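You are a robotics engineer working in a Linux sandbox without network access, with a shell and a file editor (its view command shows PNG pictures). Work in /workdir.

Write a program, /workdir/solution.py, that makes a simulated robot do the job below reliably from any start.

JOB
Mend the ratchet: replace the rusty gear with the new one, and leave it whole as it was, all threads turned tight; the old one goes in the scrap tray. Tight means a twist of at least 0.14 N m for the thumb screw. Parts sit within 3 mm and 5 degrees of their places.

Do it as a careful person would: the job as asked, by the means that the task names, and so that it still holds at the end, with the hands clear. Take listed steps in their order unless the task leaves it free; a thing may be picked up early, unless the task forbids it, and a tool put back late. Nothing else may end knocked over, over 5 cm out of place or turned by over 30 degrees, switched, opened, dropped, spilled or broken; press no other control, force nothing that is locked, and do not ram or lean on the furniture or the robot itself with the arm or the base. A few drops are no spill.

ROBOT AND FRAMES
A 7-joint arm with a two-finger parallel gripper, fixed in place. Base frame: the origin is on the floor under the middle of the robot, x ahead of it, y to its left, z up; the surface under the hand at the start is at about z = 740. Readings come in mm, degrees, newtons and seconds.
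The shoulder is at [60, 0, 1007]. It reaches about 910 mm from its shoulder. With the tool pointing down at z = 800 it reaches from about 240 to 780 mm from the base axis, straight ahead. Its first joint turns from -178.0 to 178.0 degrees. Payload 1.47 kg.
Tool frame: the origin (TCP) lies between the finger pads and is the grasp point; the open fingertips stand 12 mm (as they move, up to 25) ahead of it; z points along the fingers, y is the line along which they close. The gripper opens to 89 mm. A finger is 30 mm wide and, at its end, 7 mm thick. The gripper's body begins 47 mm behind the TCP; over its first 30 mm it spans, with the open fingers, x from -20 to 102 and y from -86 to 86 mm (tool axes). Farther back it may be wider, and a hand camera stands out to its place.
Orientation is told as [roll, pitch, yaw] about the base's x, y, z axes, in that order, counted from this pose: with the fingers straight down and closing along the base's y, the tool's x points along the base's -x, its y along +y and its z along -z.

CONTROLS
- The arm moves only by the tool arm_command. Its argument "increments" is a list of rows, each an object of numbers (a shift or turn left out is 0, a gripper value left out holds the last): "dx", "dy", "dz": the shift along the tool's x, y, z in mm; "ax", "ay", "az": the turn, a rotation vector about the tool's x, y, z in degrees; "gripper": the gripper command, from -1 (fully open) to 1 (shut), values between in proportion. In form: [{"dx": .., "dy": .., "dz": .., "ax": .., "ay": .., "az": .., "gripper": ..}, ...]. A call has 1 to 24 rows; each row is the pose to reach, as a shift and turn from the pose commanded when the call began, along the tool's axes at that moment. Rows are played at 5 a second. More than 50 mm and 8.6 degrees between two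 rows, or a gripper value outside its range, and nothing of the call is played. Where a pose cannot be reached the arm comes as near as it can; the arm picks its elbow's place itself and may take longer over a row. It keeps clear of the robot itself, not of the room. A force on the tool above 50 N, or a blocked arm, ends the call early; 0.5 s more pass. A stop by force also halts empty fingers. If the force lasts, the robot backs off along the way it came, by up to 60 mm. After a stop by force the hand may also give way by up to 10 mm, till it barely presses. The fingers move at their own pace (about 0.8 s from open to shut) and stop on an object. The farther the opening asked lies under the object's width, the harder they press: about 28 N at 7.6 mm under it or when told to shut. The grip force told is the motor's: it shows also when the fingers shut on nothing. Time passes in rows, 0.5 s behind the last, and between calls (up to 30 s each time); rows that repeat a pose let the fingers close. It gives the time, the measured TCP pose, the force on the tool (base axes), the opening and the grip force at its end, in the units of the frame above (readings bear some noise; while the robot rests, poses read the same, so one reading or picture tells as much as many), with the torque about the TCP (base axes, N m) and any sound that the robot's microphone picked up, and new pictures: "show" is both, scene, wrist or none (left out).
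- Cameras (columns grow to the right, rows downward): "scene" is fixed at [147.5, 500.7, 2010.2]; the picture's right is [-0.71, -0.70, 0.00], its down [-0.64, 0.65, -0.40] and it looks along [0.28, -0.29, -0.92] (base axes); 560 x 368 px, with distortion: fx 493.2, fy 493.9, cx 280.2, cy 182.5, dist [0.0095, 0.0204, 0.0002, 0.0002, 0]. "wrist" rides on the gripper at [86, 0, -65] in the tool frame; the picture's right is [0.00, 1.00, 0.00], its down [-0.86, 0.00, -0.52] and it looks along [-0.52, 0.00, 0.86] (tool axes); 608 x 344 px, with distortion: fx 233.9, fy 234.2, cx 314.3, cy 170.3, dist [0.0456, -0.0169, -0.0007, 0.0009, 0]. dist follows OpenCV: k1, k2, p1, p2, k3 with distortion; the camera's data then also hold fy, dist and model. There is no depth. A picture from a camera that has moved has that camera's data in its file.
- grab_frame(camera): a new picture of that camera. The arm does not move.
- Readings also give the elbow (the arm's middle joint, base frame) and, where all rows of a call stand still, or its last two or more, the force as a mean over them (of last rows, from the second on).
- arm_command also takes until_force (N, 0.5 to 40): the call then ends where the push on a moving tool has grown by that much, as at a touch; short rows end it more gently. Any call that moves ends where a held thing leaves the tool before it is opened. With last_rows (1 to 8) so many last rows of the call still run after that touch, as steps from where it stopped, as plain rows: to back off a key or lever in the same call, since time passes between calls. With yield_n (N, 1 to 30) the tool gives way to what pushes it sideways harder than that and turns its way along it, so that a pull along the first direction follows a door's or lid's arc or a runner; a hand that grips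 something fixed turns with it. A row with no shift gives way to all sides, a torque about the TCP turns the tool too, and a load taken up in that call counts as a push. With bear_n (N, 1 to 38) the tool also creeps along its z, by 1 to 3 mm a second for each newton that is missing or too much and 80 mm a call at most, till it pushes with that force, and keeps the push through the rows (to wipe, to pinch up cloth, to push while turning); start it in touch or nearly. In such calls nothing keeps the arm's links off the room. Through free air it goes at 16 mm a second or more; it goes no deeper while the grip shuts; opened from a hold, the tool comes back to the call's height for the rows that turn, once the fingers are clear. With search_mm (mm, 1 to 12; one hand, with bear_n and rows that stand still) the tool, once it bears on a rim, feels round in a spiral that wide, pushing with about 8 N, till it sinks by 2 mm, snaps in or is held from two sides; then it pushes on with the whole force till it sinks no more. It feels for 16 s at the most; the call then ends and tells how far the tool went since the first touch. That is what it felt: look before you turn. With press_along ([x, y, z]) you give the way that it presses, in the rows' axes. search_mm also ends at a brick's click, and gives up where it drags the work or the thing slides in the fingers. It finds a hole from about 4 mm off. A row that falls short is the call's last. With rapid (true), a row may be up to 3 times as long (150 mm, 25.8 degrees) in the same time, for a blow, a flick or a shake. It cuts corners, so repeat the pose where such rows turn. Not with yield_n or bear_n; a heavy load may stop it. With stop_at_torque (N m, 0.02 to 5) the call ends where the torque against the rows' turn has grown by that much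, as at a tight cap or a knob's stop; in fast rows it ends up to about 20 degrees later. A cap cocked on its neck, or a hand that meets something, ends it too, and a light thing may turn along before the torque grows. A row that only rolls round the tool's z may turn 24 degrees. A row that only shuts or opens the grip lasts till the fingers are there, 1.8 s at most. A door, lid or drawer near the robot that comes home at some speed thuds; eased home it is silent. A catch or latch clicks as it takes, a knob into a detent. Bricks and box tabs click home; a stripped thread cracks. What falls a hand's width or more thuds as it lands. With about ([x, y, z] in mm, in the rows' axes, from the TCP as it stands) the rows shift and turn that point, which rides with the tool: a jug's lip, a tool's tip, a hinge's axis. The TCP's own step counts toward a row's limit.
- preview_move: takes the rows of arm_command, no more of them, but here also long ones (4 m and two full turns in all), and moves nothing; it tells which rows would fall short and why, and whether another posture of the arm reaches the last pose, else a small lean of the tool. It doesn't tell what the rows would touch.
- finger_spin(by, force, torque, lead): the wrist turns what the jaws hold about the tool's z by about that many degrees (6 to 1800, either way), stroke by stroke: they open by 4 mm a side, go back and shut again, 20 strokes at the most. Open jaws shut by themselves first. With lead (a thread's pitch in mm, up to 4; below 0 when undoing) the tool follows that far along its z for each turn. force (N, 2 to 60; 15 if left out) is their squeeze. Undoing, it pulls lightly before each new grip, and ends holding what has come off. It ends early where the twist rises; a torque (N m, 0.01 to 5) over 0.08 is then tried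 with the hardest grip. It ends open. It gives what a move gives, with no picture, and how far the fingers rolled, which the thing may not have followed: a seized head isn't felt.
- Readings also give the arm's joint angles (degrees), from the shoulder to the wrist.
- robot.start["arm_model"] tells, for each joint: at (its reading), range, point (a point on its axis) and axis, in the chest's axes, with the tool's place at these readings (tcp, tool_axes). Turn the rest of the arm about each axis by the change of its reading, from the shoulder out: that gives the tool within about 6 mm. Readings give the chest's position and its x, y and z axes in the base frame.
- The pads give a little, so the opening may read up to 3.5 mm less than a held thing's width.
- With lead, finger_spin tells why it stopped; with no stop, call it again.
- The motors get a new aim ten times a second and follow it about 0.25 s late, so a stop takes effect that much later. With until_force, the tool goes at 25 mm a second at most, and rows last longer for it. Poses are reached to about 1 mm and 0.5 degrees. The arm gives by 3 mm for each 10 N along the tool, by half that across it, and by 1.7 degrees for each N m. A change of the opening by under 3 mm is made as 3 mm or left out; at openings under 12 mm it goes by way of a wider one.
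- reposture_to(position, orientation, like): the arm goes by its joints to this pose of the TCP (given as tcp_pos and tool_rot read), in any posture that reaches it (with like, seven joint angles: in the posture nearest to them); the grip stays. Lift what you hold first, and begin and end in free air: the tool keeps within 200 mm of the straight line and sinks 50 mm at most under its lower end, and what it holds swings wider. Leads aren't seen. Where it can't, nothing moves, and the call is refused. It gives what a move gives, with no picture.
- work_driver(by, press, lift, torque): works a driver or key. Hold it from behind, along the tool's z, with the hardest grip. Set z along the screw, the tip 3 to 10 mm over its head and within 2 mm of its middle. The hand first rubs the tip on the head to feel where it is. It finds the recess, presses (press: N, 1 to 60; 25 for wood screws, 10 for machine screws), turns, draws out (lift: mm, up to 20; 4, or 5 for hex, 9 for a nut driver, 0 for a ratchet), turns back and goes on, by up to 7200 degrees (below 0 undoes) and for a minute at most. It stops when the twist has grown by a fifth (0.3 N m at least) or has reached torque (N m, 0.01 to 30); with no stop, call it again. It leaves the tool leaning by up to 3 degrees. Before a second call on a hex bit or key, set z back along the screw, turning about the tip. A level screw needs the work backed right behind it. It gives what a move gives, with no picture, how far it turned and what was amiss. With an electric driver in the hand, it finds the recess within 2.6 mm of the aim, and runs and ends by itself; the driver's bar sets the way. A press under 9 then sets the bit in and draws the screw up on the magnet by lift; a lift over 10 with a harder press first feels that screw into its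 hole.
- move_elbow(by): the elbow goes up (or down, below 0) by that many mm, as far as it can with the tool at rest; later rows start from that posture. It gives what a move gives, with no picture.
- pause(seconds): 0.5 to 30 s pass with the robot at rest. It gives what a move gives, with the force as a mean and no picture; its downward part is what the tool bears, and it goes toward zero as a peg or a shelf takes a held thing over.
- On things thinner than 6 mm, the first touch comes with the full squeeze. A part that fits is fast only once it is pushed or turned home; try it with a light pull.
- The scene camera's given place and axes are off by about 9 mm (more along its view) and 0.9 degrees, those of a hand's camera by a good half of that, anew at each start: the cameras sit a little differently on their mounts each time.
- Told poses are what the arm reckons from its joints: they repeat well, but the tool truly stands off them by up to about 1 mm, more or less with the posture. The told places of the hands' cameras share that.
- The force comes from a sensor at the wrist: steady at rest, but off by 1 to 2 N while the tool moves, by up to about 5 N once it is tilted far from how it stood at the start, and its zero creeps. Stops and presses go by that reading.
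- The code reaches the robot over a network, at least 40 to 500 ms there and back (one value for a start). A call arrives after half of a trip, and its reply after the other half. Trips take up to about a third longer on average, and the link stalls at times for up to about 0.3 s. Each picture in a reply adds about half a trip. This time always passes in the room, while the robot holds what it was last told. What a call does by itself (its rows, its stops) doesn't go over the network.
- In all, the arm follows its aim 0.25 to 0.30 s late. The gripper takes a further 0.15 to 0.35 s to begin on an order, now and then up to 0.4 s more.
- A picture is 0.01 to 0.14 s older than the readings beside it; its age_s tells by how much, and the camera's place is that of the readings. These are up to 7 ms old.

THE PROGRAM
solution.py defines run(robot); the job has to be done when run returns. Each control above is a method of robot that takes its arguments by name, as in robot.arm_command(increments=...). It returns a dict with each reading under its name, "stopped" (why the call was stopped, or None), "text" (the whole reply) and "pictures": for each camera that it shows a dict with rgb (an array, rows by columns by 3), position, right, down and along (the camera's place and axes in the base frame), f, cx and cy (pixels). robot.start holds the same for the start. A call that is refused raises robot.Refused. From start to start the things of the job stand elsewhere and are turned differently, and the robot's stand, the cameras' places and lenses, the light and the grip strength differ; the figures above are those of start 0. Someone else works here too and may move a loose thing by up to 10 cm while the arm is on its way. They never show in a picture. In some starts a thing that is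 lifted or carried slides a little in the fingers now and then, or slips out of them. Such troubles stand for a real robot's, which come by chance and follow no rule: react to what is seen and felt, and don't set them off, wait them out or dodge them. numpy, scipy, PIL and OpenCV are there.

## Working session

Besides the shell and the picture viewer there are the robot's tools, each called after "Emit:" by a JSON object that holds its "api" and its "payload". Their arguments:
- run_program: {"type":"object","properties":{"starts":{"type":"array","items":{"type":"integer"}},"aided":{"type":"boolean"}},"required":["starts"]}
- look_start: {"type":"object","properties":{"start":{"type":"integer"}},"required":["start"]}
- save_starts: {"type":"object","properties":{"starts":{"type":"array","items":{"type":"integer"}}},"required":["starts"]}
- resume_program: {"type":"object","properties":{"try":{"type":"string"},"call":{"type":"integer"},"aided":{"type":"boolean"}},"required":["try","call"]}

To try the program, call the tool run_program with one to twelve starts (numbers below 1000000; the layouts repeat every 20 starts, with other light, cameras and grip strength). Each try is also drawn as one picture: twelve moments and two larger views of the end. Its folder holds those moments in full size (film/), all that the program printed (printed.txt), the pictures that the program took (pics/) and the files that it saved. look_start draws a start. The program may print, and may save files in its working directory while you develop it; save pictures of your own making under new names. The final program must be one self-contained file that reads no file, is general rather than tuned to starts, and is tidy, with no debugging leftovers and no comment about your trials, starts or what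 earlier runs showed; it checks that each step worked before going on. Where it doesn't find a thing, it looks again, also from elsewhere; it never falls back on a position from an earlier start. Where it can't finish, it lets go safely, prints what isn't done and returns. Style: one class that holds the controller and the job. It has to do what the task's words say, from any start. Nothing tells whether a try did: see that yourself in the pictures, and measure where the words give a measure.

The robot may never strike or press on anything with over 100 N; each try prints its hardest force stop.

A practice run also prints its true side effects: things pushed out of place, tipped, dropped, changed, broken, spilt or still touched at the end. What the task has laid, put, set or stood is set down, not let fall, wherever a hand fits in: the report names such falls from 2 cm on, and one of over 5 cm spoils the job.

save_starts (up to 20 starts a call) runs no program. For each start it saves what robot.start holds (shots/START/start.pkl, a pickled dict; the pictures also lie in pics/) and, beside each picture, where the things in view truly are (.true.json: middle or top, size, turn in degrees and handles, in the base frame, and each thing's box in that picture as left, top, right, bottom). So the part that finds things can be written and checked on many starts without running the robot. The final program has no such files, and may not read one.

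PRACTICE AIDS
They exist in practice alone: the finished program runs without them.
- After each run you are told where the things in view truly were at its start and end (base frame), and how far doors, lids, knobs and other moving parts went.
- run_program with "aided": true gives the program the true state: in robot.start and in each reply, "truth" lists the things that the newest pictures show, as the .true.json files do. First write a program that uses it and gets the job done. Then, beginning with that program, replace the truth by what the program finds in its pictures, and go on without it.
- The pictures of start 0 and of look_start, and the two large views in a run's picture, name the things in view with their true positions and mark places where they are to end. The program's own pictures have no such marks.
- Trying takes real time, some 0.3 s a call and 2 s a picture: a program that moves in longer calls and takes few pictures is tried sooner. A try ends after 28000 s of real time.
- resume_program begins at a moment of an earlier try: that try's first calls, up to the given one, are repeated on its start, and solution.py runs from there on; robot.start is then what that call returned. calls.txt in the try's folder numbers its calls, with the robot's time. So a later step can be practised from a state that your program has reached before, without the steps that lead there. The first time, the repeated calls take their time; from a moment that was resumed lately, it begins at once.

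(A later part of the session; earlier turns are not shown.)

Emit:
{"api": "run_program", "payload": {"starts": [2,3,10,13], "aided": true}}

```text
start 2: the program ran to its end; ended at 58 s after 34 calls; force stops 0; side effects: none; picture: runs/007_start2/film.png
truly, at the start (base frame, mm): new gear middle [469.0, 134.0, 767.0], turned -24.0 degrees; cover plate middle [680.0, 33.0, 785.0], turned -90.0 degrees; thumb screw middle [680.0, 82.0, 791.0], turned -90.0 degrees; thumb screw middle [680.0, -12.0, 791.0], turned -90.0 degrees; rusty gear middle [680.0, 40.0, 786.0], turned -90.0 degrees; scrap tray top [692.0, 228.0, 744.0], turned -64.0 degrees; ratchet body middle [680.0, -133.0, 765.0], turned -90.0 degrees
truly, at the end (base frame, mm): new gear middle [469.0, 134.0, 767.0], turned -24.0 degrees; cover plate middle [680.0, 33.0, 785.0], turned -90.0 degrees; thumb screw middle [680.0, 82.0, 791.0], turned -90.0 degrees; thumb screw middle [680.0, -12.0, 791.0], turned -90.0 degrees; rusty gear middle [680.0, 40.0, 786.0], turned -90.0 degrees; scrap tray top [692.0, 228.0, 744.0], turned -64.0 degrees; scrap tray middle [692.0, 228.0, 752.0], turned -64.0 degrees; ratchet body middle [680.0, -133.0, 765.0], turned -90.0 degrees; yellow t-shirt middle [723.0, 480.0, 772.0], its own corners (two of the hem, then the upper outer ends) [[644.0, 475.0, 741.0], [716.0, 484.0, 741.0], [772.0, 381.0, 741.0], [668.0, 556.0, 741.0]], the middle of its top edge [806.0, 457.0, 745.0], 20% lying open; ratchet leaflet middle [884.0, -133.0, 873.0], turned -86.0 degrees

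start 3: the program ran to its end; ended at 54 s after 34 calls; force stops 0; side effects: none; picture: runs/007_start3/film.png
truly, at the start (base frame, mm): new gear middle [504.0, 154.0, 767.0], turned 48.0 degrees; cover plate middle [630.0, 83.0, 785.0], turned -90.0 degrees; thumb screw middle [630.0, 132.0, 791.0], turned -90.0 degrees; thumb screw middle [630.0, 38.0, 791.0], turned -90.0 degrees; rusty gear middle [630.0, 90.0, 786.0], turned -90.0 degrees; scrap tray top [680.0, 290.0, 744.0], turned -90.0 degrees; ratchet body middle [630.0, -83.0, 765.0], turned -90.0 degrees
truly, at the end (base frame, mm): new gear middle [504.0, 154.0, 767.0], turned 48.0 degrees; cover plate middle [630.0, 83.0, 785.0], turned -90.0 degrees; thumb screw middle [630.0, 132.0, 791.0], turned -90.0 degrees; thumb screw middle [630.0, 38.0, 791.0], turned -90.0 degrees; rusty gear middle [630.0, 90.0, 786.0], turned -90.0 degrees; scrap tray top [680.0, 290.0, 744.0], turned -90.0 degrees; scrap tray middle [680.0, 290.0, 752.0], turned -90.0 degrees; ratchet body middle [630.0, -83.0, 765.0], turned -90.0 degrees; yellow t-shirt middle [673.0, 530.0, 772.0], its own corners (two of the hem, then the upper outer ends) [[594.0, 525.0, 741.0], [666.0, 534.0, 741.0], [722.0, 431.0, 741.0], [618.0, 606.0, 741.0]], the middle of its top edge [756.0, 507.0, 745.0], 20% lying open; ratchet leaflet middle [875.0, -40.0, 873.0], turned -88.0 degrees

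start 10: the program ran to its end; ended at 54 s after 34 calls; force stops 0; side effects: none; picture: runs/007_start10/film.png
truly, at the start (base frame, mm): new gear middle [467.0, 33.0, 767.0], turned -47.0 degrees; cover plate middle [630.0, -67.0, 785.0], turned -90.0 degrees; thumb screw middle [630.0, -18.0, 791.0], turned -90.0 degrees; thumb screw middle [630.0, -112.0, 791.0], turned -90.0 degrees; rusty gear middle [630.0, -60.0, 786.0], turned -90.0 degrees; scrap tray top [591.0, 90.0, 744.0], turned -6.0 degrees; ratchet body middle [630.0, -233.0, 765.0], turned -90.0 degrees
truly, at the end (base frame, mm): new gear middle [467.0, 33.0, 767.0], turned -47.0 degrees; cover plate middle [630.0, -67.0, 785.0], turned -90.0 degrees; thumb screw middle [630.0, -18.0, 791.0], turned -90.0 degrees; thumb screw middle [630.0, -112.0, 791.0], turned -90.0 degrees; rusty gear middle [630.0, -60.0, 786.0], turned -90.0 degrees; scrap tray top [591.0, 90.0, 744.0], turned -6.0 degrees; scrap tray middle [591.0, 90.0, 752.0], turned -6.0 degrees; ratchet leaflet middle [840.0, -80.0, 873.0], turned -97.0 degrees; ratchet body middle [630.0, -233.0, 765.0], turned -90.0 degrees; yellow t-shirt middle [673.0, 380.0, 772.0], its own corners (two of the hem, then the upper outer ends) [[594.0, 375.0, 741.0], [666.0, 384.0, 741.0], [722.0, 281.0, 741.0], [618.0, 456.0, 741.0]], the middle of its top edge [756.0, 357.0, 745.0], 20% lying open

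start 13: the program ran to its end; ended at 52 s after 34 calls; force stops 0; side effects: none; picture: runs/007_start13/film.png
truly, at the start (base frame, mm): new gear middle [485.0, 332.0, 767.0], turned -117.0 degrees; cover plate middle [630.0, 83.0, 785.0], turned -90.0 degrees; thumb screw middle [630.0, 132.0, 791.0], turned -90.0 degrees; thumb screw middle [630.0, 38.0, 791.0], turned -90.0 degrees; rusty gear middle [630.0, 90.0, 786.0], turned -90.0 degrees; scrap tray top [658.0, 250.0, 744.0], turned 72.0 degrees; ratchet body middle [630.0, -83.0, 765.0], turned -90.0 degrees
truly, at the end (base frame, mm): new gear middle [485.0, 332.0, 767.0], turned -117.0 degrees; cover plate middle [630.0, 83.0, 785.0], turned -90.0 degrees; thumb screw middle [630.0, 132.0, 791.0], turned -90.0 degrees; rusty gear middle [630.0, 90.0, 786.0], turned -90.0 degrees; scrap tray top [658.0, 250.0, 744.0], turned 72.0 degrees; scrap tray middle [658.0, 250.0, 752.0], turned 72.0 degrees; ratchet body middle [630.0, -83.0, 765.0], turned -90.0 degrees; ratchet leaflet middle [869.0, 0.0, 873.0], turned -86.0 degrees; yellow t-shirt middle [673.0, 530.0, 772.0], its own corners (two of the hem, then the upper outer ends) [[594.0, 525.0, 741.0], [666.0, 534.0, 741.0], [722.0, 431.0, 741.0], [618.0, 606.0, 741.0]], the middle of its top edge [756.0, 507.0, 745.0], 20% lying open
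```

```bash
cd /workdir; for d in runs/007*; do echo $d; grep -v '^    #' $d/log.txt | cut -c1-260; done
```

```text
runs/007_start10
[4] find 0.63 0.89 [629.5 -60.5 270. ] [ 512.5 -257.5  270. ]
[23]   match 0.78 [ 513.7 -255.1  270. ]
[23]   match 0.86 [ 516.1 -251.5  270. ]
[23]   match 0.77 [ 513.7 -251.5  270. ]
[23]   match 0.54 [629.5 -58.1 270. ]
[23]   match 0.72 [630.7 -58.1 270. ]
[23]   match 0.56 [630.7 -61.7 270. ]
[23] measure [ 513.94 -253.17  270.12  629.73  -59.48  270.28    0.53    0.88    1.37   -0.14    0.14   -0.3 ] [ 514.45 -254.5   270.03  629.46  -59.82  270.      0.14    0.91    7.56    0.18    0.09    0.13] [1.   1.   1.   0.78 0.63 0.83]
[28] measured [ 514.45 -254.5   270.03  629.46  -59.82  270.      0.15    0.88    7.64    0.19    0.09    0.13] 739.9
[29] TRUTH rusty gear [([630.0, -60.0, 786.0], -90.0, 0)]
[29] TRUTH new gear [([467.0, 33.0, 767.0], -47.0, 0)]
[34] STATE {'mount': [0.147, 0.876, 7.644, 0.189, 0.086, 0.135], 'bench': 739.9, 'ratchet': [629.456, -59.823, 269.997], 'holder': [514.451, -254.503, 270.026], 'gear': None, 'tray': None, 'cover': None}
runs/007_start13
[4] find 0.59 0.86 [638.5  88.5 270. ] [ 521.5 -108.5  270. ]
[23]   match 0.82 [ 521.5 -107.3  270. ]
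[23]   match 0.89 [519.1 -97.7 270. ]
[23]   match 0.78 [ 509.5 -100.1  270. ]
[23]   match 0.57 [625.1   94.04 272.  ]
[23]   match 0.71 [633.7  96.9 270. ]
[23]   match 0.59 [636.1  87.3 270. ]
[23] measure [ 515.5  -103.69  270.25  630.41   90.85  270.9     5.3     2.7     1.66   -0.07    0.19   -0.15] [ 515.96 -104.51  270.15  630.91   90.88  270.25    5.84    3.41    3.82    0.38    0.07   -0.33] [1.   1.   1.   0.79 0.67 0.87]
[28] measured [ 515.96 -104.51  270.15  630.91   90.88  270.25    5.86    3.79    3.22    0.38    0.07   -0.33] 740.7
[29] TRUTH rusty gear [([630.0, 90.0, 786.0], -90.0, 0)]
[29] TRUTH new gear [([485.0, 332.0, 767.0], -117.0, 0)]
[34] STATE {'mount': [5.859, 3.788, 3.218, 0.385, 0.069, -0.332], 'bench': 740.7, 'ratchet': [630.908, 90.878, 270.254], 'holder': [515.957, -104.513, 270.155], 'gear': None, 'tray': None, 'cover': None}
runs/007_start2
[4] find 0.65 0.89 [679.5  48.5 270. ] [ 562.5 -152.5  270. ]
[23]   match 0.75 [ 561.3 -150.1  270. ]
[23]   match 0.85 [ 561.3 -153.7  270. ]
[23]   match 0.74 [ 566.1 -157.3  270. ]
[23]   match 0.56 [683.1  34.1 270. ]
[23]   match 0.65 [675.9  37.7 270. ]
[23]   match 0.59 [676.98  44.99 268.  ]
[23] measure [ 564.26 -152.77  270.1   680.01   39.87  269.34   -2.81   -3.16   -2.57    0.23    0.11   -0.17] [ 565.09 -154.75  270.04  679.92   40.27  270.01   -2.61   -3.66    6.72    0.24    0.1    -0.16] [1.   1.   1.   0.81 0.57 0.83]
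[28] measured [ 565.1  -154.75  270.04  679.92   40.27  270.01   -2.6    -3.18    5.88    0.23    0.1    -0.16] 741.0
[29] TRUTH rusty gear [([680.0, 40.0, 786.0], -90.0, 0)]
[29] TRUTH new gear [([469.0, 134.0, 767.0], -24.0, 0)]
[34] STATE {'mount': [-2.598, -3.184, 5.883, 0.228, 0.1, -0.161], 'bench': 741.0, 'ratchet': [679.919, 40.27, 270.011], 'holder': [565.095, -154.749, 270.039], 'gear': None, 'tray': None, 'cover': None}
runs/007_start3
[4] find 0.67 0.86 [635.5  81.5 270. ] [ 520.5 -111.5  270. ]
[23]   match 0.79 [ 520.5 -109.1  270. ]
[23]   match 0.89 [520.5 -99.5 270. ]
[23]   match 0.79 [510.9 -98.3 270. ]
[23]   match 0.55 [625.4   95.56 272.  ]
[23]   match 0.75 [635.5  95.9 270. ]
[23]   match 0.65 [634.3  85.1 270. ]
[23] measure [ 515.39 -103.9   270.22  629.85   90.67  270.93    4.47    4.48    2.13   -0.06    0.12   -0.17] [ 515.   -104.48  270.32  630.     90.52  270.31    2.87    3.87    1.97   -0.36    0.63   -0.12] [1.   1.   1.   0.84 0.69 0.87]
[28] measured [ 514.99 -104.49  270.33  629.99   90.52  270.33    2.84    3.9     1.88   -0.37    0.64   -0.13] 740.1
[29] TRUTH rusty gear [([630.0, 90.0, 786.0], -90.0, 0)]
[29] TRUTH new gear [([504.0, 154.0, 767.0], 48.0, 0)]
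[34] STATE {'mount': [2.838, 3.897, 1.876, -0.367, 0.644, -0.13], 'bench': 740.1, 'ratchet': [629.991, 90.522, 270.326], 'holder': [514.994, -104.487, 270.331], 'gear': None, 'tray': None, 'cover': None}
```

```bash
cd /workdir && ls && cat p1_head.py
```

```text
cam.py
dev.py
e1.py
e2.py
e3.py
e4.py
e5.py
fit.py
g1.py
g2.py
g3.py
lib.py
mont.py
mounts.pkl
mounts2.pkl
p1_head.py
p2_ctrl.py
pics
runs
shots
solution.py
start0
t1.py
t2.py
v
x.py
"""Mends the ratchet: the rusty gear goes in the scrap tray, the new one takes its place.

Lengths are in mm and angles in degrees. A pose on the bench is (x, y, turn). The ratchet's
own frame has its origin on the gear's axis and its x along the handle.
"""
from types import SimpleNamespace

import cv2
import numpy as np
from scipy.optimize import least_squares
from scipy.spatial.transform import Rotation

# The hand.
FULL_OPENING = 88.8
TIP_REACH = ((0, 21, 29, 40, 60, 88.8), (24.4, 25.2, 25.1, 24.2, 21.1, 12.4))  # by opening
FINGERS_DOWN = np.diag([-1.0, 1.0, -1.0])
MOUNT_SPREAD = np.array([8, 8, 12, 1, 1, 1.0])  # how far the hand camera may sit off its place

# The parts. Heights count from the bench, or from the part's foot where it can be moved.
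BENCH_Z = 740.0
BODY_TOP, POCKET_FLOOR = 38.0, 19.0
SCREW_PLACES = (52.0, -42.0)
SCREW_LENGTH, SCREW_HEAD, SCREW_SEAT, PITCH = 40.0, 21.0, 31.0, 1.0
PLATE, BOSS_TOP, BOSS = 5.0, 14.6, 39.0
WHEEL_TOP, GEAR_TOP, DRIVE = 18.0, 55.0, 19.0
HOLDER_AT, HOLDER_TOP, HOLDER_HOLES = (195.0, -115.0), 20.0, (30.0, -30.0)
TRAY_FLOOR = 4.0

# Rough colours, for the sketches that the parts are searched by.
BENCH, WOOD, DARK_WOOD = (118, 90, 68), (158, 122, 74), (100, 76, 46)
RED, DARK_RED, BRASS, DARK_BRASS = (175, 55, 52), (115, 32, 30), (205, 170, 70), (105, 70, 15)
STEEL, DARK_STEEL, BLACKENED = (205, 203, 200), (85, 70, 55), (84, 82, 86)
RUST, DARK_RUST, HOLE = (125, 75, 55), (65, 40, 30), (30, 22, 15)


# ---------------------------------------------------------------- geometry

def wrap(angle, period=360.0):
    return (angle + period / 2) % period - period / 2


def turned(angle):
    c, s = np.cos(np.radians(angle)), np.sin(np.radians(angle))
    return np.array([[c, -s], [s, c]])


def placed(pose, points):
    """Where points given in a part's own frame lie on the bench."""
    return np.asarray(points, float) @ turned(pose[2]).T + pose[:2]


def within(pose, points):
    """Points on the bench, in a part's own frame."""
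    return (np.asarray(points, float) - pose[:2]) @ turned(pose[2])


def bearing(vector):
    return np.degrees(np.arctan2(vector[1], vector[0]))


def tool_axes(yaw, lean=(0, 0, 0)):
    """The tool pointing down at this yaw, then leant by a rotation vector in the base's axes."""
    upright = Rotation.from_euler("z", yaw, degrees=True)
    return (Rotation.from_rotvec(lean, degrees=True) * upright).as_matrix() @ FINGERS_DOWN


def tip_reach(opening):
    return float(np.interp(opening, *TIP_REACH))


def disc(x, y, radius, count=24):
    a = np.arange(count) * 2 * np.pi / count
    return np.c_[x + radius * np.cos(a), y + radius * np.sin(a)]


def box(x0, x1, y0, y1):
    return np.array([[x0, y0], [x1, y0], [x1, y1], [x0, y1]], float)


def hull(*shapes):
    points = np.vstack(shapes)
    return points[cv2.convexHull(points.astype(np.float32), returnPoints=False).ravel()]


def rim(shape, height, count, contrast=0):
    """Points along an anticlockwise outline: rows of x, y, height, outward normal and contrast.

    The contrast is 1 where the inside is the brighter, -1 where it is the darker, else 0.
    """
    ring = np.vstack([shape, shape[:1]])
    sides = np.diff(ring, axis=0)
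    lengths = np.linalg.norm(sides, axis=1)
    ends = np.r_[0, np.cumsum(lengths)]
    along = (np.arange(count) + 0.5) / count * ends[-1]
    side = np.searchsorted(ends, along) - 1
    way = sides[side] / lengths[side, None]
    points = ring[side] + way * (along - ends[side])[:, None]
    return np.c_[points, np.full(count, height), way[:, 1], -way[:, 0], np.full(count, contrast)]


def placed_rim(edges, pose, foot):
    return np.c_[placed(pose, edges[:, :2]), edges[:, 2] + foot,
                 edges[:, 3:5] @ turned(pose[2]).T, edges[:, 5]]


def raised(sketch, by):
    return [(shape, low + by, high + by, side, top) for shape, low, high, side, top in sketch]


# ---------------------------------------------------------------- models of the parts
# A sketch is a list of prisms (outline, bottom, top, side colour, top colour), drawn in order.

PLATE_SHAPE = hull(disc(-42, 0, 11.1, 72), disc(0, 0, 32.9, 72), disc(52, 0, 15.6, 72))

COVER_SKETCH = [(PLATE_SHAPE, 0, PLATE, HOLE, BLACKENED),
                (disc(0, 0, BOSS / 2), PLATE, BOSS_TOP, HOLE, BLACKENED),
                (disc(0, 0, 14.8), BOSS_TOP, BOSS_TOP, DARK_STEEL, DARK_STEEL)]
HEAD_SKETCH = ([(box(-75, 110, -50, 50), 0, 12, DARK_WOOD, WOOD),
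                (PLATE_SHAPE, 12, BODY_TOP, DARK_WOOD, DARK_WOOD)]
               + raised(COVER_SKETCH, BODY_TOP)
               + [(box(-9.5, 9.5, -9.5, 9.5), 53, 73, DARK_RUST, RUST)]
               + [(disc(x, 0, 10), 59, 71, DARK_BRASS, BRASS) for x in SCREW_PLACES])
RATCHET_SKETCH = ([(box(-75, 415, -50, 50), 0, 12, DARK_WOOD, WOOD),
                   (box(65, 280, -11, 11), 25, 25, BLACKENED, BLACKENED),
                   (box(65, 280, -5, 5), 32, 32, STEEL, STEEL),
                   (box(280, 398, -13, 13), 26, 30, DARK_RED, RED)] + HEAD_SKETCH[1:])
HOLDER_SKETCH = ([(box(-50, 50, -16, 16), 0, HOLDER_TOP, DARK_WOOD, WOOD),
                  (disc(0, 0, 3.5), HOLDER_TOP, HOLDER_TOP, STEEL, STEEL)]
                 + [(disc(x, 0, 3.8), HOLDER_TOP, HOLDER_TOP, HOLE, HOLE) for x in HOLDER_HOLES])
GEAR_SKETCH = [(disc(0, 0, 21), 0, WHEEL_TOP, DARK_STEEL, STEEL),
               (disc(0, 0, 13.5), WHEEL_TOP, 34, DARK_STEEL, STEEL),
               (box(-9.5, 9.5, -9.5, 9.5), 34, 53, DARK_STEEL, DARK_STEEL),
               (box(-8, 8, -8, 8), GEAR_TOP, GEAR_TOP, STEEL, STEEL)]
TRAY_SKETCH = [(box(-70, 70, -55, 55), 0, 25, DARK_RED, DARK_RED),
               (box(-60, 60, -45, 45), 12, 12, RED, RED)]

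HOLDER_EDGES = np.vstack([rim(box(-49.8, 49.8, -15.9, 15.9), HOLDER_TOP, 80, 1)]
                         + [rim(disc(x, 0, 3.85), HOLDER_TOP, 12, -1) for x in HOLDER_HOLES])
COVER_EDGES = np.vstack([rim(PLATE_SHAPE, PLATE, 110), rim(disc(0, 0, 19.45, 72), BOSS_TOP, 30),
                         rim(disc(0, 0, 14.8, 72), BOSS_TOP, 30)])
HEAD_EDGES = np.vstack([placed_rim(COVER_EDGES, (0, 0, 0), BODY_TOP)]
                       + [rim(disc(x, 0, 9.6, 60), SCREW_SEAT + SCREW_LENGTH, 30)
                          for x in SCREW_PLACES])
GEAR_EDGES = np.vstack([rim(disc(0, 0, 21, 72), WHEEL_TOP, 60, 1),
                        rim(box(-8, 8, -8, 8), GEAR_TOP, 32, 1)])


# ---------------------------------------------------------------- pictures

def make_view(picture):
    """A picture with its camera's told place; `free` marks the pixels that show the bench."""
    left, _, right = np.linalg.svd(np.array([picture[k] for k in ("right", "down", "along")]).T)
    rgb = np.ascontiguousarray(picture["rgb"], np.uint8)
    view = SimpleNamespace(
        rgb=rgb, smooth=cv2.GaussianBlur(rgb.astype(np.float32), (0, 0), 0.7),
        free=np.ones(rgb.shape[:2], np.uint8),
        told_place=np.array(picture["position"], float), told_axes=left @ right,
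        focal=np.array([picture["f"], picture.get("fy", picture["f"])]),
        centre=np.array([picture["cx"], picture["cy"]]),
        lens=np.array(picture.get("dist", np.zeros(5)), float))
    return mounted(view, np.zeros(6))


def mounted(view, mount):
    """Corrects the view's camera by a shift and a turn in its own axes."""
    view.place = view.told_place + view.told_axes @ mount[:3]
    view.axes = view.told_axes @ Rotation.from_rotvec(mount[3:], degrees=True).as_matrix()
    return view


def hide_fingers(view, tcp, axes, opening):
    """Marks the pixels that the hand's own fingers cover."""
    view.free[:] = 1
    near, tip = opening / 2 - 1.5, tip_reach(opening) + 1.5
    for side in (-1, 1):
        corners = [(x, side * y, z) for x in (-17, 17)
                   for y, z in ((near, tip), (near + 11, tip), (near, -25), (near + 30, -25))]
        pixels = project(view, tcp + np.array(corners) @ axes.T)
        cv2.fillConvexPoly(view.free, np.round(hull(pixels)).astype(np.int32), 0)
    view.free[int(project(view, tcp + axes @ (17, 0, -22))[1]):] = 0
    return view


def hide_white(view, size):
    """Marks wide white areas, such as the arm and the leaflet, as not showing the bench."""
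    lab = cv2.cvtColor(view.smooth.astype(np.uint8), cv2.COLOR_RGB2LAB).astype(float)
    white = (np.hypot(lab[..., 1] - 128, lab[..., 2] - 128) < 0.09 * lab[..., 0]) & (lab[..., 0] > 110)
    white = cv2.morphologyEx(white.astype(np.uint8), cv2.MORPH_OPEN, np.ones((size, size), np.uint8))
    view.free[cv2.dilate(white, np.ones((5, 5), np.uint8)) > 0] = 0
    return view


def project(view, points):
    """Pixels of points in the base frame; far outside the picture for those out of view."""
    local = (np.asarray(points, float) - view.place) @ view.axes
    depth = np.maximum(local[..., 2], 1.0)
    x, y = local[..., 0] / depth, local[..., 1] / depth
    square = x * x + y * y
    k1, k2, p1, p2, k3 = view.lens
    r = np.minimum(square, 2.6)
    gain = 1 + r * (k1 + r * (k2 + r * k3))
    bent = np.stack([x * gain + 2 * p1 * x * y + p2 * (square + 2 * x * x),
                     y * gain + 2 * p2 * x * y + p1 * (square + 2 * y * y)], -1)
    return np.where(local[..., 2:] > 1, np.clip(bent, -9, 9), 9) * view.focal + view.centre


def at_height(points, z):
    points = np.asarray(points, float)
    return np.concatenate([points, np.full(points.shape[:-1] + (1,), z)], -1)


def sample(image, pixels, how=cv2.INTER_LINEAR):
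    pixels = pixels.astype(np.float32)
    return cv2.remap(image, pixels[..., 0], pixels[..., 1], how)


def plan_view(view, pose, low, high, grain, z):
    """The picture laid flat on the level z, over a rectangle in a pose's frame, and what is seen."""
    grid = np.stack(np.meshgrid(*(np.arange(a, b, grain) + grain / 2 for a, b in zip(low, high))), -1)
    pixels = project(view, at_height(placed(pose, grid), z))
    return sample(view.rgb, pixels), sample(view.free, pixels, cv2.INTER_NEAREST) > 0


def shades(rgb):
    """Lightness and two colour channels, weighed so that shadows count for less."""
    return cv2.cvtColor(rgb, cv2.COLOR_RGB2LAB).astype(np.float32) * np.float32([0.4, 1, 1])


def draw_sketch(sketch, eye, level, grain, margin):
    """The sketch as seen from an eye in its own frame, laid flat on a level, and its corner."""
    def flat(shape, height):
        return eye[:2] + (shape - eye[:2]) * (eye[2] - level) / (eye[2] - height)

    faces = []
    for shape, low, high, side, top in sketch:
        faces += [(hull(flat(shape, low), flat(shape, high)), side), (flat(shape, high), top)]
    points = np.vstack([face for face, _ in faces])
    corner = points.min(0) - margin
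    size = np.ceil((points.max(0) + margin - corner) / grain).astype(int)
    image = np.full((size[1] * 3, size[0] * 3, 3), BENCH, np.uint8)
    for face, colour in faces:
        cv2.fillPoly(image, [np.round((face - corner) / grain * 3 - 0.5).astype(np.int32)], colour)
    image = cv2.resize(image, tuple(size), interpolation=cv2.INTER_AREA)
    return cv2.GaussianBlur(image, (0, 0), 0.8), corner


def match(view, sketch, foot, centre, half, grain, turns):
    """The best likeness to the sketch within `half` of a place, and the pose that has it."""
    level = np.median([prism[2] for prism in sketch])
    best = (-1.0, np.r_[centre[:2], 0.0])
    for turn in turns:
        frame = np.r_[centre[:2], turn]
        eye = np.r_[within(frame, view.place[:2]), view.place[2] - foot]
        drawing, corner = draw_sketch(sketch, eye, level, grain, 4 + 3 * grain)
        far = corner + np.array(drawing.shape[1::-1]) * grain
        image, seen = plan_view(view, frame, corner - half, far + half, grain, foot + level)
        if seen.sum() < drawing.size / 8:
            continue
        image[~seen] = np.median(image[seen], axis=0)
        scores = cv2.matchTemplate(shades(image), shades(drawing), cv2.TM_CCOEFF_NORMED)
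        _, score, _, where = cv2.minMaxLoc(scores)
        if score > best[0]:
            best = (score, np.r_[placed(frame, np.array(where) * grain - half), turn])
    return best


def search(view, sketch, foot, centre, half, grain, turns, tile):
    """Matches tile by tile over a wide square; gives (likeness, pose) pairs, the best first."""
    steps = np.arange(-half + tile, half + tile, 2 * tile)
    tiles = [centre[:2] + np.array([x, y]) for x in steps for y in steps]
    found = [match(view, sketch, foot, at, 1.15 * tile, grain, turns) for at in tiles]
    return sorted(found, key=lambda pair: -pair[0])


def find_edges(view, edges, reach):
    """For each model point the nearby edge in the picture: pixel, normal, in view, found."""
    points, normals, contrast = edges[:, :3], at_height(edges[:, 3:5], 0), edges[:, 5]
    pixels = project(view, points)
    along = project(view, points + 0.3 * np.cross([0, 0, 1], normals)) - pixels
    along /= np.linalg.norm(along, axis=1, keepdims=True) + 1e-9
    across = np.c_[-along[:, 1], along[:, 0]]
    across *= np.sign(((project(view, points + 0.3 * normals) - pixels) * across).sum(1))[:, None]
    steps = np.arange(-reach - 1, reach + 1.01, 0.5)
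    lines = pixels[:, None] + steps[:, None] * across[:, None]
    visible = sample(view.free, lines, cv2.INTER_NEAREST).all(1)
    profile = sum(sample(view.smooth, lines + k * along[:, None], cv2.INTER_CUBIC)
                  for k in (-1, 0, 1)) / 3
    change = profile[:, 2:] - profile[:, :-2]
    strength = np.linalg.norm(change, axis=2)
    steps = steps[1:-1]
    peak = np.zeros(strength.shape, bool)
    peak[:, 1:-1] = (strength[:, 1:-1] >= strength[:, 2:]) & (strength[:, 1:-1] >= strength[:, :-2])
    peak &= contrast[:, None] * change.sum(2) <= 0
    merit = strength * peak * np.exp(-0.5 * (steps / reach) ** 2)
    best = np.clip(merit.argmax(1), 1, len(steps) - 2)
    before, top, after = (strength[np.arange(len(best)), best + k] for k in (-1, 0, 1))
    fine = np.clip(0.25 * (before - after) / np.minimum(before - 2 * top + after, -1e-6), -0.5, 0.5)
    found = visible & (merit.max(1) > 4)
    return pixels + (steps[best] + fine)[:, None] * across, across, visible, found


def fit_edges(scene, guess, spread, reaches=(5, 3, 2)):
    """Adjusts unknowns till the models lie on the pictures' edges.

    scene(unknowns) gives (view, edges) pairs. Returns the unknowns and, for each pair, the
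    share of the model's visible points that have an edge within a pixel.
    """
    guess = unknowns = np.array(guess, float)
    for reach in reaches:
        marks = [find_edges(view, edges, reach) for view, edges in scene(unknowns)]

        def gaps(x):
            return [((project(view, edges[:, :3]) - pixels) * across).sum(1)[found]
                    for (view, edges), (pixels, across, _, found) in zip(scene(x), marks)]

        def misfit(step):
            x = unknowns + step
            return np.concatenate(gaps(x) + [(x - guess) / spread])

        unknowns = unknowns + least_squares(misfit, np.zeros(len(guess)), loss="cauchy",
                                            f_scale=reach / 4, max_nfev=25).x
    shares = [(np.abs(gap) < 1).sum() / max(visible.sum(), len(visible) / 3)
              for gap, (_, _, visible, _) in zip(gaps(unknowns), marks)]
    return unknowns, shares


def fit_pose(views, edges, foot, guess, spread=(8, 8, 8), reaches=(5, 3, 2)):
    """The pose of one part that stands on a known level, and how well its edges agree."""
    pose, shares = fit_edges(lambda x: [(view, placed_rim(edges, x, foot)) for view in views],
                             guess, np.array(spread, float), reaches)
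    return pose, float(np.mean(shares))
```

```bash
cd /workdir && cat p2_ctrl.py && cat dev.py && cat x.py && cat mont.py && cat t1.py
```

```text
# ---------------------------------------------------------------- the robot and its job

class RatchetMender:
    def __init__(self, robot):
        self.robot = robot
        self.mount = np.zeros(6)
        self.bench = BENCH_Z
        self.ratchet = self.holder = self.gear = self.tray = self.cover = None
        self.read(robot.start, resync=True)

    # ------------------------------------------------------------ moving

    def read(self, reply, resync=False):
        """Takes in a reply. The aim, the pose last commanded, is only known through readings."""
        self.now = reply
        self.tcp = np.array(reply["tcp_pos"], float)
        self.axes = Rotation.from_euler("xyz", reply["tool_rot"], degrees=True).as_matrix() @ FINGERS_DOWN
        self.opening = reply["gripper_width"]
        if resync:
            self.aim, self.aim_axes = self.tcp, self.axes
        return reply

    @property
    def yaw(self):
        return bearing(-self.aim_axes[:, 0])

    def wrist_after(self, swing, place):
        """The last joint's angle after a swing in yaw and a move to a place."""
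        return self.now["joint angles"][6] - swing + wrap(bearing(place) - bearing(self.tcp))

    def move(self, place=None, yaw=None, lean=(0, 0, 0), opening=None, step=35, rest=0, **stops):
        """Moves in a straight line, turning the way the wrist allows. True if stopped on the way."""
        start, yaw0 = self.aim, self.yaw
        place = start if place is None else np.array(place, float)
        lean0 = Rotation.from_matrix(self.aim_axes @ tool_axes(yaw0).T).as_rotvec(degrees=True)
        swing = 0.0 if yaw is None else wrap(yaw - yaw0)
        if abs(swing) > 3:
            swing = min((swing - 360, swing, swing + 360), key=lambda s: abs(self.wrist_after(s, place)))
        count = int(max(np.linalg.norm(place - start) / step,
                        np.hypot(swing, np.linalg.norm(lean - lean0)) / 8)) + 1
        poses = [(start + f * (place - start), tool_axes(yaw0 + f * swing, lean0 + f * (lean - lean0)))
                 for f in np.r_[np.arange(1, count + 1) / count, np.ones(rest)]]
        for first in range(0, len(poses), 20):
            if self.play(poses[first:first + 20], opening, **stops):
                return True
        return False

    def play(self, poses, opening=None, **stops):
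        """Sends poses as one call. True if it was stopped; raises if the arm fell short."""
        rows = []
        for place, axes in poses:
            shift = self.aim_axes.T @ (place - self.aim)
            turn = Rotation.from_matrix(self.aim_axes.T @ axes).as_rotvec(degrees=True)
            rows.append(dict(zip(("dx", "dy", "dz", "ax", "ay", "az"), map(float, np.r_[shift, turn]))))
            if opening is not None:
                rows[-1]["gripper"] = float(np.clip(1 - 2 * opening / FULL_OPENING, -1, 1))
        reply = self.read(self.robot.arm_command(increments=rows, **stops), resync=True)
        if reply["stopped"] or "bear_n" in stops:
            return bool(reply["stopped"])
        place, axes = poses[-1]
        turn_left = Rotation.from_matrix(axes @ self.axes.T).as_rotvec(degrees=True)
        if np.linalg.norm(place - self.tcp) > 6 or np.linalg.norm(turn_left) > 3:
            raise RuntimeError("the arm can't reach a pose that the job needs")
        self.aim = (place + self.tcp) / 2
        self.aim_axes = Rotation.from_rotvec(turn_left / 2, degrees=True).as_matrix() @ self.axes
        return False

    def settle(self, place, yaw=None, lean=(0, 0, 0), opening=None, step=35):
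        """Moves through free air, then corrects till the readings agree with the goal."""
        yaw = self.yaw if yaw is None else yaw
        for _ in range(4):
            if self.move(place, yaw, lean, opening, step, rest=1):
                return True
            askew = Rotation.from_matrix(tool_axes(yaw, lean) @ self.axes.T).magnitude()
            if np.linalg.norm(self.tcp[:2] - place[:2]) < 0.4 and np.degrees(askew) < 0.3:
                break
        return False

    def grip(self, opening):
        """Moves only the fingers, and waits for them."""
        self.play([(self.aim, self.aim_axes)], opening)

    def over(self, place, height):
        """The point at a height above the bench, over a place."""
        return np.r_[place[:2], self.bench + height]

    def rise(self, height, **options):
        """Goes straight up, if the tool is lower than this above the bench."""
        return self.aim[2] < self.bench + height - 1 and self.move(self.over(self.aim, height), **options)

    def travel(self, place, height, yaw=None, opening=None, clear=115):
        """Goes with an empty hand to a point, staying above everything on the bench on the way."""
        clear = max(clear, height)
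        self.rise(clear)
        self.move(self.over(place, clear), yaw, opening=opening, rest=int(clear == height))
        if height < clear:
            self.move(self.over(place, height), yaw, rest=1)

    def along(self, quarter=1):
        """The yaw that puts the camera on the handle's side (1), behind (2) or on the head's (3)."""
        return self.ratchet[2] + 90 + 90 * quarter

    # ------------------------------------------------------------ looking

    def look(self):
        view = mounted(make_view(self.robot.grab_frame(camera="wrist")["pictures"]["wrist"]), self.mount)
        return hide_fingers(view, self.tcp, self.axes, self.opening)

    def look_at(self, place, height, yaw, back=0.0, opening=FULL_OPENING):
        """A picture from over a place, with the fingers `back` mm past it so the camera is nearer."""
        self.travel(place[:2] + turned(yaw) @ (back, 0), height, yaw, opening)
        return self.look()

    def stand_over(self, direction, yaw):
        """Takes up the elbow-up posture, high over the near side of the bench."""
        place = self.over(turned(direction) @ (430, 0), 310)
        self.rise(260)
        like = [direction, -10, 0, 115, 0, 75, wrap(180 - yaw + direction)]
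        try:
            self.read(self.robot.reposture_to(position=list(place), orientation=[0, 0, wrap(yaw)],
                                              like=like), resync=True)
        except self.robot.Refused:
            self.move(place, yaw)
        self.grip(FULL_OPENING)

    def ratchet_in(self, views):
        """The ratchet's rough pose in the clearest of some pictures, or None."""
        found = []
        for view in views:
            hide_white(view, 15)
            rough = search(view, RATCHET_SKETCH, self.bench, np.array([400.0, 0]), 750, 6,
                           np.arange(0, 360, 5), 250)
            found += [match(view, RATCHET_SKETCH, self.bench, pose, 24, 3, pose[2] + np.arange(-4, 5))
                      for _, pose in rough[:5]]
        score, pose = max(found, key=lambda pair: pair[0])
        return pose if score > 0.5 else None

    def find_ratchet(self):
        pictures = self.robot.start["pictures"]
        self.ratchet = self.ratchet_in([make_view(pictures["scene"]), hide_fingers(
            make_view(pictures["wrist"]), self.tcp, self.axes, self.opening)])
        for direction in (0, -40, 40, -80, 80):
            if self.ratchet is None:
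                self.stand_over(direction, direction + 15)
                scene = make_view(self.robot.grab_frame(camera="scene")["pictures"]["scene"])
                self.ratchet = self.ratchet_in([scene, self.look()])
        if self.ratchet is None:
            raise RuntimeError("the ratchet is nowhere in sight")
        self.stand_over(bearing(placed(self.ratchet, (60, 0))), self.along())
        view = self.look_at(placed(self.ratchet, (190, -70)), 290, self.along())
        score, self.ratchet = match(view, HEAD_SKETCH, self.bench, self.ratchet, 60, 2,
                                    self.ratchet[2] + np.arange(-6, 7, 2))
        sure, self.holder = match(view, HOLDER_SKETCH, self.bench, placed(self.ratchet, HOLDER_AT),
                                  70, 2, self.ratchet[2] + np.arange(-8, 9, 2))
        self.say('find', score, sure, self.ratchet, self.holder)
        if min(score, sure) < 0.4:
            raise RuntimeError("the ratchet's head and the screw holder can't be made out")

    def measure(self):
        """Finds the holder, the ratchet and the hand camera's true mount from views all round."""
        holder_views, head_views = [], []
        for quarter, shift, height in ((1, (-20, 25), 100), (2, (45, -20), 100), (3, (20, 25), 100)):
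            holder_views.append(self.look_at(placed(self.holder, shift), height, self.along(quarter)))
        for quarter, shift, height in ((3, (45, -25), 135), (2, (-10, -15), 120), (1, (-25, -25), 135)):
            head_views.append(self.look_at(placed(self.ratchet, shift), height, self.along(quarter)))
        parts = ((holder_views, HOLDER_SKETCH, HOLDER_EDGES, slice(0, 3)),
                 (head_views, HEAD_SKETCH, HEAD_EDGES, slice(3, 6)))
        guess = np.r_[self.holder, self.ratchet, self.mount]
        spread = np.r_[np.full(6, 20.0), MOUNT_SPREAD]
        marks = []
        for views, sketch, edges, part in parts:
            for view in views:
                score, pose = match(view, sketch, self.bench, guess[part], 36, 1.2,
                                    guess[part][2] + np.arange(-8, 9, 2))
                self.say('  match', score, pose)
                if score > 0.4:
                    points = placed_rim(edges[::10], pose, self.bench)[:, :3]
                    marks.append((view, edges[::10], part, project(view, points)))

        def misfit(x):
            return np.concatenate([(x - guess) / spread] + [
                (project(mounted(view, x[6:]), placed_rim(edges, x[part], self.bench)[:, :3])
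                 - pixels).ravel() / 10 for view, edges, part, pixels in marks])

        def scene(x):
            return [(mounted(view, x[6:]), placed_rim(edges, x[part], self.bench))
                    for views, _, edges, part in parts for view in views]

        rough = least_squares(misfit, guess, loss="soft_l1").x
        x, shares = fit_edges(scene, rough, spread, (10, 7, 5, 3, 2))
        self.say('measure', rough, x, np.array(shares))
        if np.median(shares) < 0.6:
            raise RuntimeError("the views of the ratchet don't agree")
        self.holder, self.ratchet, self.mount = x[:3], x[3:6], x[6:]
        self.feel_bench()
        x, _ = fit_edges(scene, np.r_[x[:6], self.mount], spread)
        self.holder, self.ratchet, self.mount = x[:3], x[3:6], x[6:]
        self.say('measured', x, self.bench)

    def feel_bench(self):
        """Touches the holder's top. Views from above can't tell its height from the camera's."""
        place, level = placed(self.holder, (30, 0)), HOLDER_TOP + tip_reach(0)
        self.travel(place, level + 22, self.along(), opening=0)
        if not self.move(self.over(place, level - 20), step=2.5, until_force=3):
            raise RuntimeError("the holder isn't where it was seen")
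        higher = self.tcp[2] - level - self.bench
        self.bench += higher
        self.move(self.over(place, level + 20))
        self.mount[:3] += higher * self.look().told_axes[2]


import pickle, time
np.set_printoptions(precision=2, suppress=True, linewidth=220)
LOG = open('log.txt', 'w')
class Spy:
    def __init__(s, robot):
        s.r = robot; s.start = robot.start; s.Refused = robot.Refused; s.n = 0; s.truth = {}
    def __getattr__(s, name):
        f = getattr(s.r, name)
        def call(**k):
            t0 = time.time(); r = f(**k); s.n += 1
            if r.get('truth'):
                seen = {}
                for t in r['truth']:
                    if 'centre' in t: seen.setdefault(t['name'], []).append((t['centre'], t.get('yaw'), t.get('tilt')))
                s.truth.update(seen)
            if 'tcp_pos' in r:
                a = {x: y for x, y in k.items() if x != 'increments'}
                extra = [l for l in r['text'].split('\n') if not l.startswith(('time_s', 'tcp_pos', 'tool_rot', 'wrist_', 'gripper_', 'joint', 'elbow', 'chest'))]
                print(f"    #{s.n} {name} {len(k.get('increments', []))} {a} t{r['time_s']} {r['tcp_pos']} {r['tool_rot']} F{r['wrist_force']} T{r['wrist_torque'][2]} w{r['gripper_width']}/{r['gripper_force']} j{r['joint angles'][2]},{r['joint angles'][6]} ({time.time()-t0:.0f}s)", *extra, file=LOG, flush=True)
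            return r
        return call
class Dev(RatchetMender):
    shots = []
    def say(self, *a):
        print(f"[{self.robot.n}]", *[round(x, 2) if isinstance(x, float) else x for x in a], file=LOG, flush=True)
    def tr(self, *names):
        for n in names: self.say('TRUTH', n, self.robot.truth.get(n))
    def look(self, name=''):
        r = self.robot.grab_frame(camera="wrist"); d = dict(r['pictures']['wrist'])
        d.update(name=f"{self.robot.n} {name}", tcp=self.tcp, axes=self.axes, w=self.opening, mount=self.mount.copy(), bench=self.bench, truth=r.get('truth'), ratchet=self.ratchet)
        self.shots.append(d)
        view = mounted(make_view(d), self.mount)
        return hide_fingers(view, self.tcp, self.axes, self.opening)
    def state(self):
        self.say('STATE', {k: (np.round(v, 3).tolist() if isinstance(v, (np.ndarray, np.floating)) else v) for k, v in vars(self).items() if k not in ('robot', 'now', 'tcp', 'axes', 'opening', 'aim', 'aim_axes')})
    def restore(self, d):
        for k, v in d.items(): setattr(self, k, np.array(v) if isinstance(v, list) and v and isinstance(v[0], float) else v)
def run(robot):
    m = Dev(Spy(robot))
    try:
        experiment(m)
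    except Exception as e:
        import traceback; traceback.print_exc(file=LOG); print('FAILED', repr(e))
    finally:
        m.state(); pickle.dump(m.shots, open('shots.pkl', 'wb')); LOG.flush()
def experiment(m):
    m.find_ratchet(); m.measure(); m.look(); m.tr('rusty gear','new gear')
    for u,v,h in ((20,-60,340),(-120,-60,300)):
        m.look_at(placed(m.ratchet,(u,v)),h,m.along())
import sys,pickle,cv2,numpy as np
def mont(ims,cols,out,sc=1):
    ims=[cv2.resize(i,None,fx=sc,fy=sc,interpolation=cv2.INTER_CUBIC) if sc!=1 else i for i in ims]
    h=max(i.shape[0] for i in ims); w=max(i.shape[1] for i in ims)
    rows=(len(ims)+cols-1)//cols
    M=np.zeros((rows*h,cols*w,3),np.uint8)
    for k,i in enumerate(ims): M[k//cols*h:k//cols*h+i.shape[0],k%cols*w:k%cols*w+i.shape[1]]=i
    cv2.imwrite(out,M[...,::-1])
if __name__=='__main__':
    S=pickle.load(open(sys.argv[1]+'/shots.pkl','rb'))
    idx=[int(i) for i in sys.argv[2].split(',')] if sys.argv[2]!='all' else range(len(S))
    ims=[]
    for i in idx:
        im=np.ascontiguousarray(S[i]['rgb']).copy(); cv2.putText(im,f"{i} {S[i]['name']}",(4,12),0,0.4,(255,255,0),1); ims.append(im)
    mont(ims,int(sys.argv[3]),'v/m.png',float(sys.argv[4]))
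from p1_head import *
import pickle,json,time,glob
np.set_printoptions(precision=0,suppress=True,linewidth=200)
for s in range(20):
    d=pickle.load(open(f'shots/{s}/start.pkl','rb'))
    t=json.load(open(f'shots/{s}/pics/000_scene.true.json'))['things']
    g=[x for x in t if x['name']=='rusty gear'][0]; tp=np.r_[g['centre'][:2],g['yaw']]
    out=f'{s} '
    for c in ('scene','wrist'):
        t0=time.time(); v=make_view(d['pictures'][c])
        if c=='wrist': hide_fingers(v,np.array(d['tcp_pos']),tool_axes(0),88.8)
        hide_white(v,15)
        F=search(v,RATCHET_SKETCH,740,np.array([400,0.]),750,6,np.arange(2.5,360,5),250)
        F=sorted([match(v,RATCHET_SKETCH,740,p,24,3,p[2]+np.arange(-4,4.1,1)) for _,p in F[:5]],key=lambda f:-f[0])
        oth=[f for f in F if np.linalg.norm(f[1][:2]-tp[:2])>60]
        e=F[0][1]-tp; e[2]=wrap(e[2])
        out+=f'| {c} {F[0][0]:.2f} {e} other {oth[0][0]:.2f} {time.time()-t0:.1f}s '
    print(out)
```

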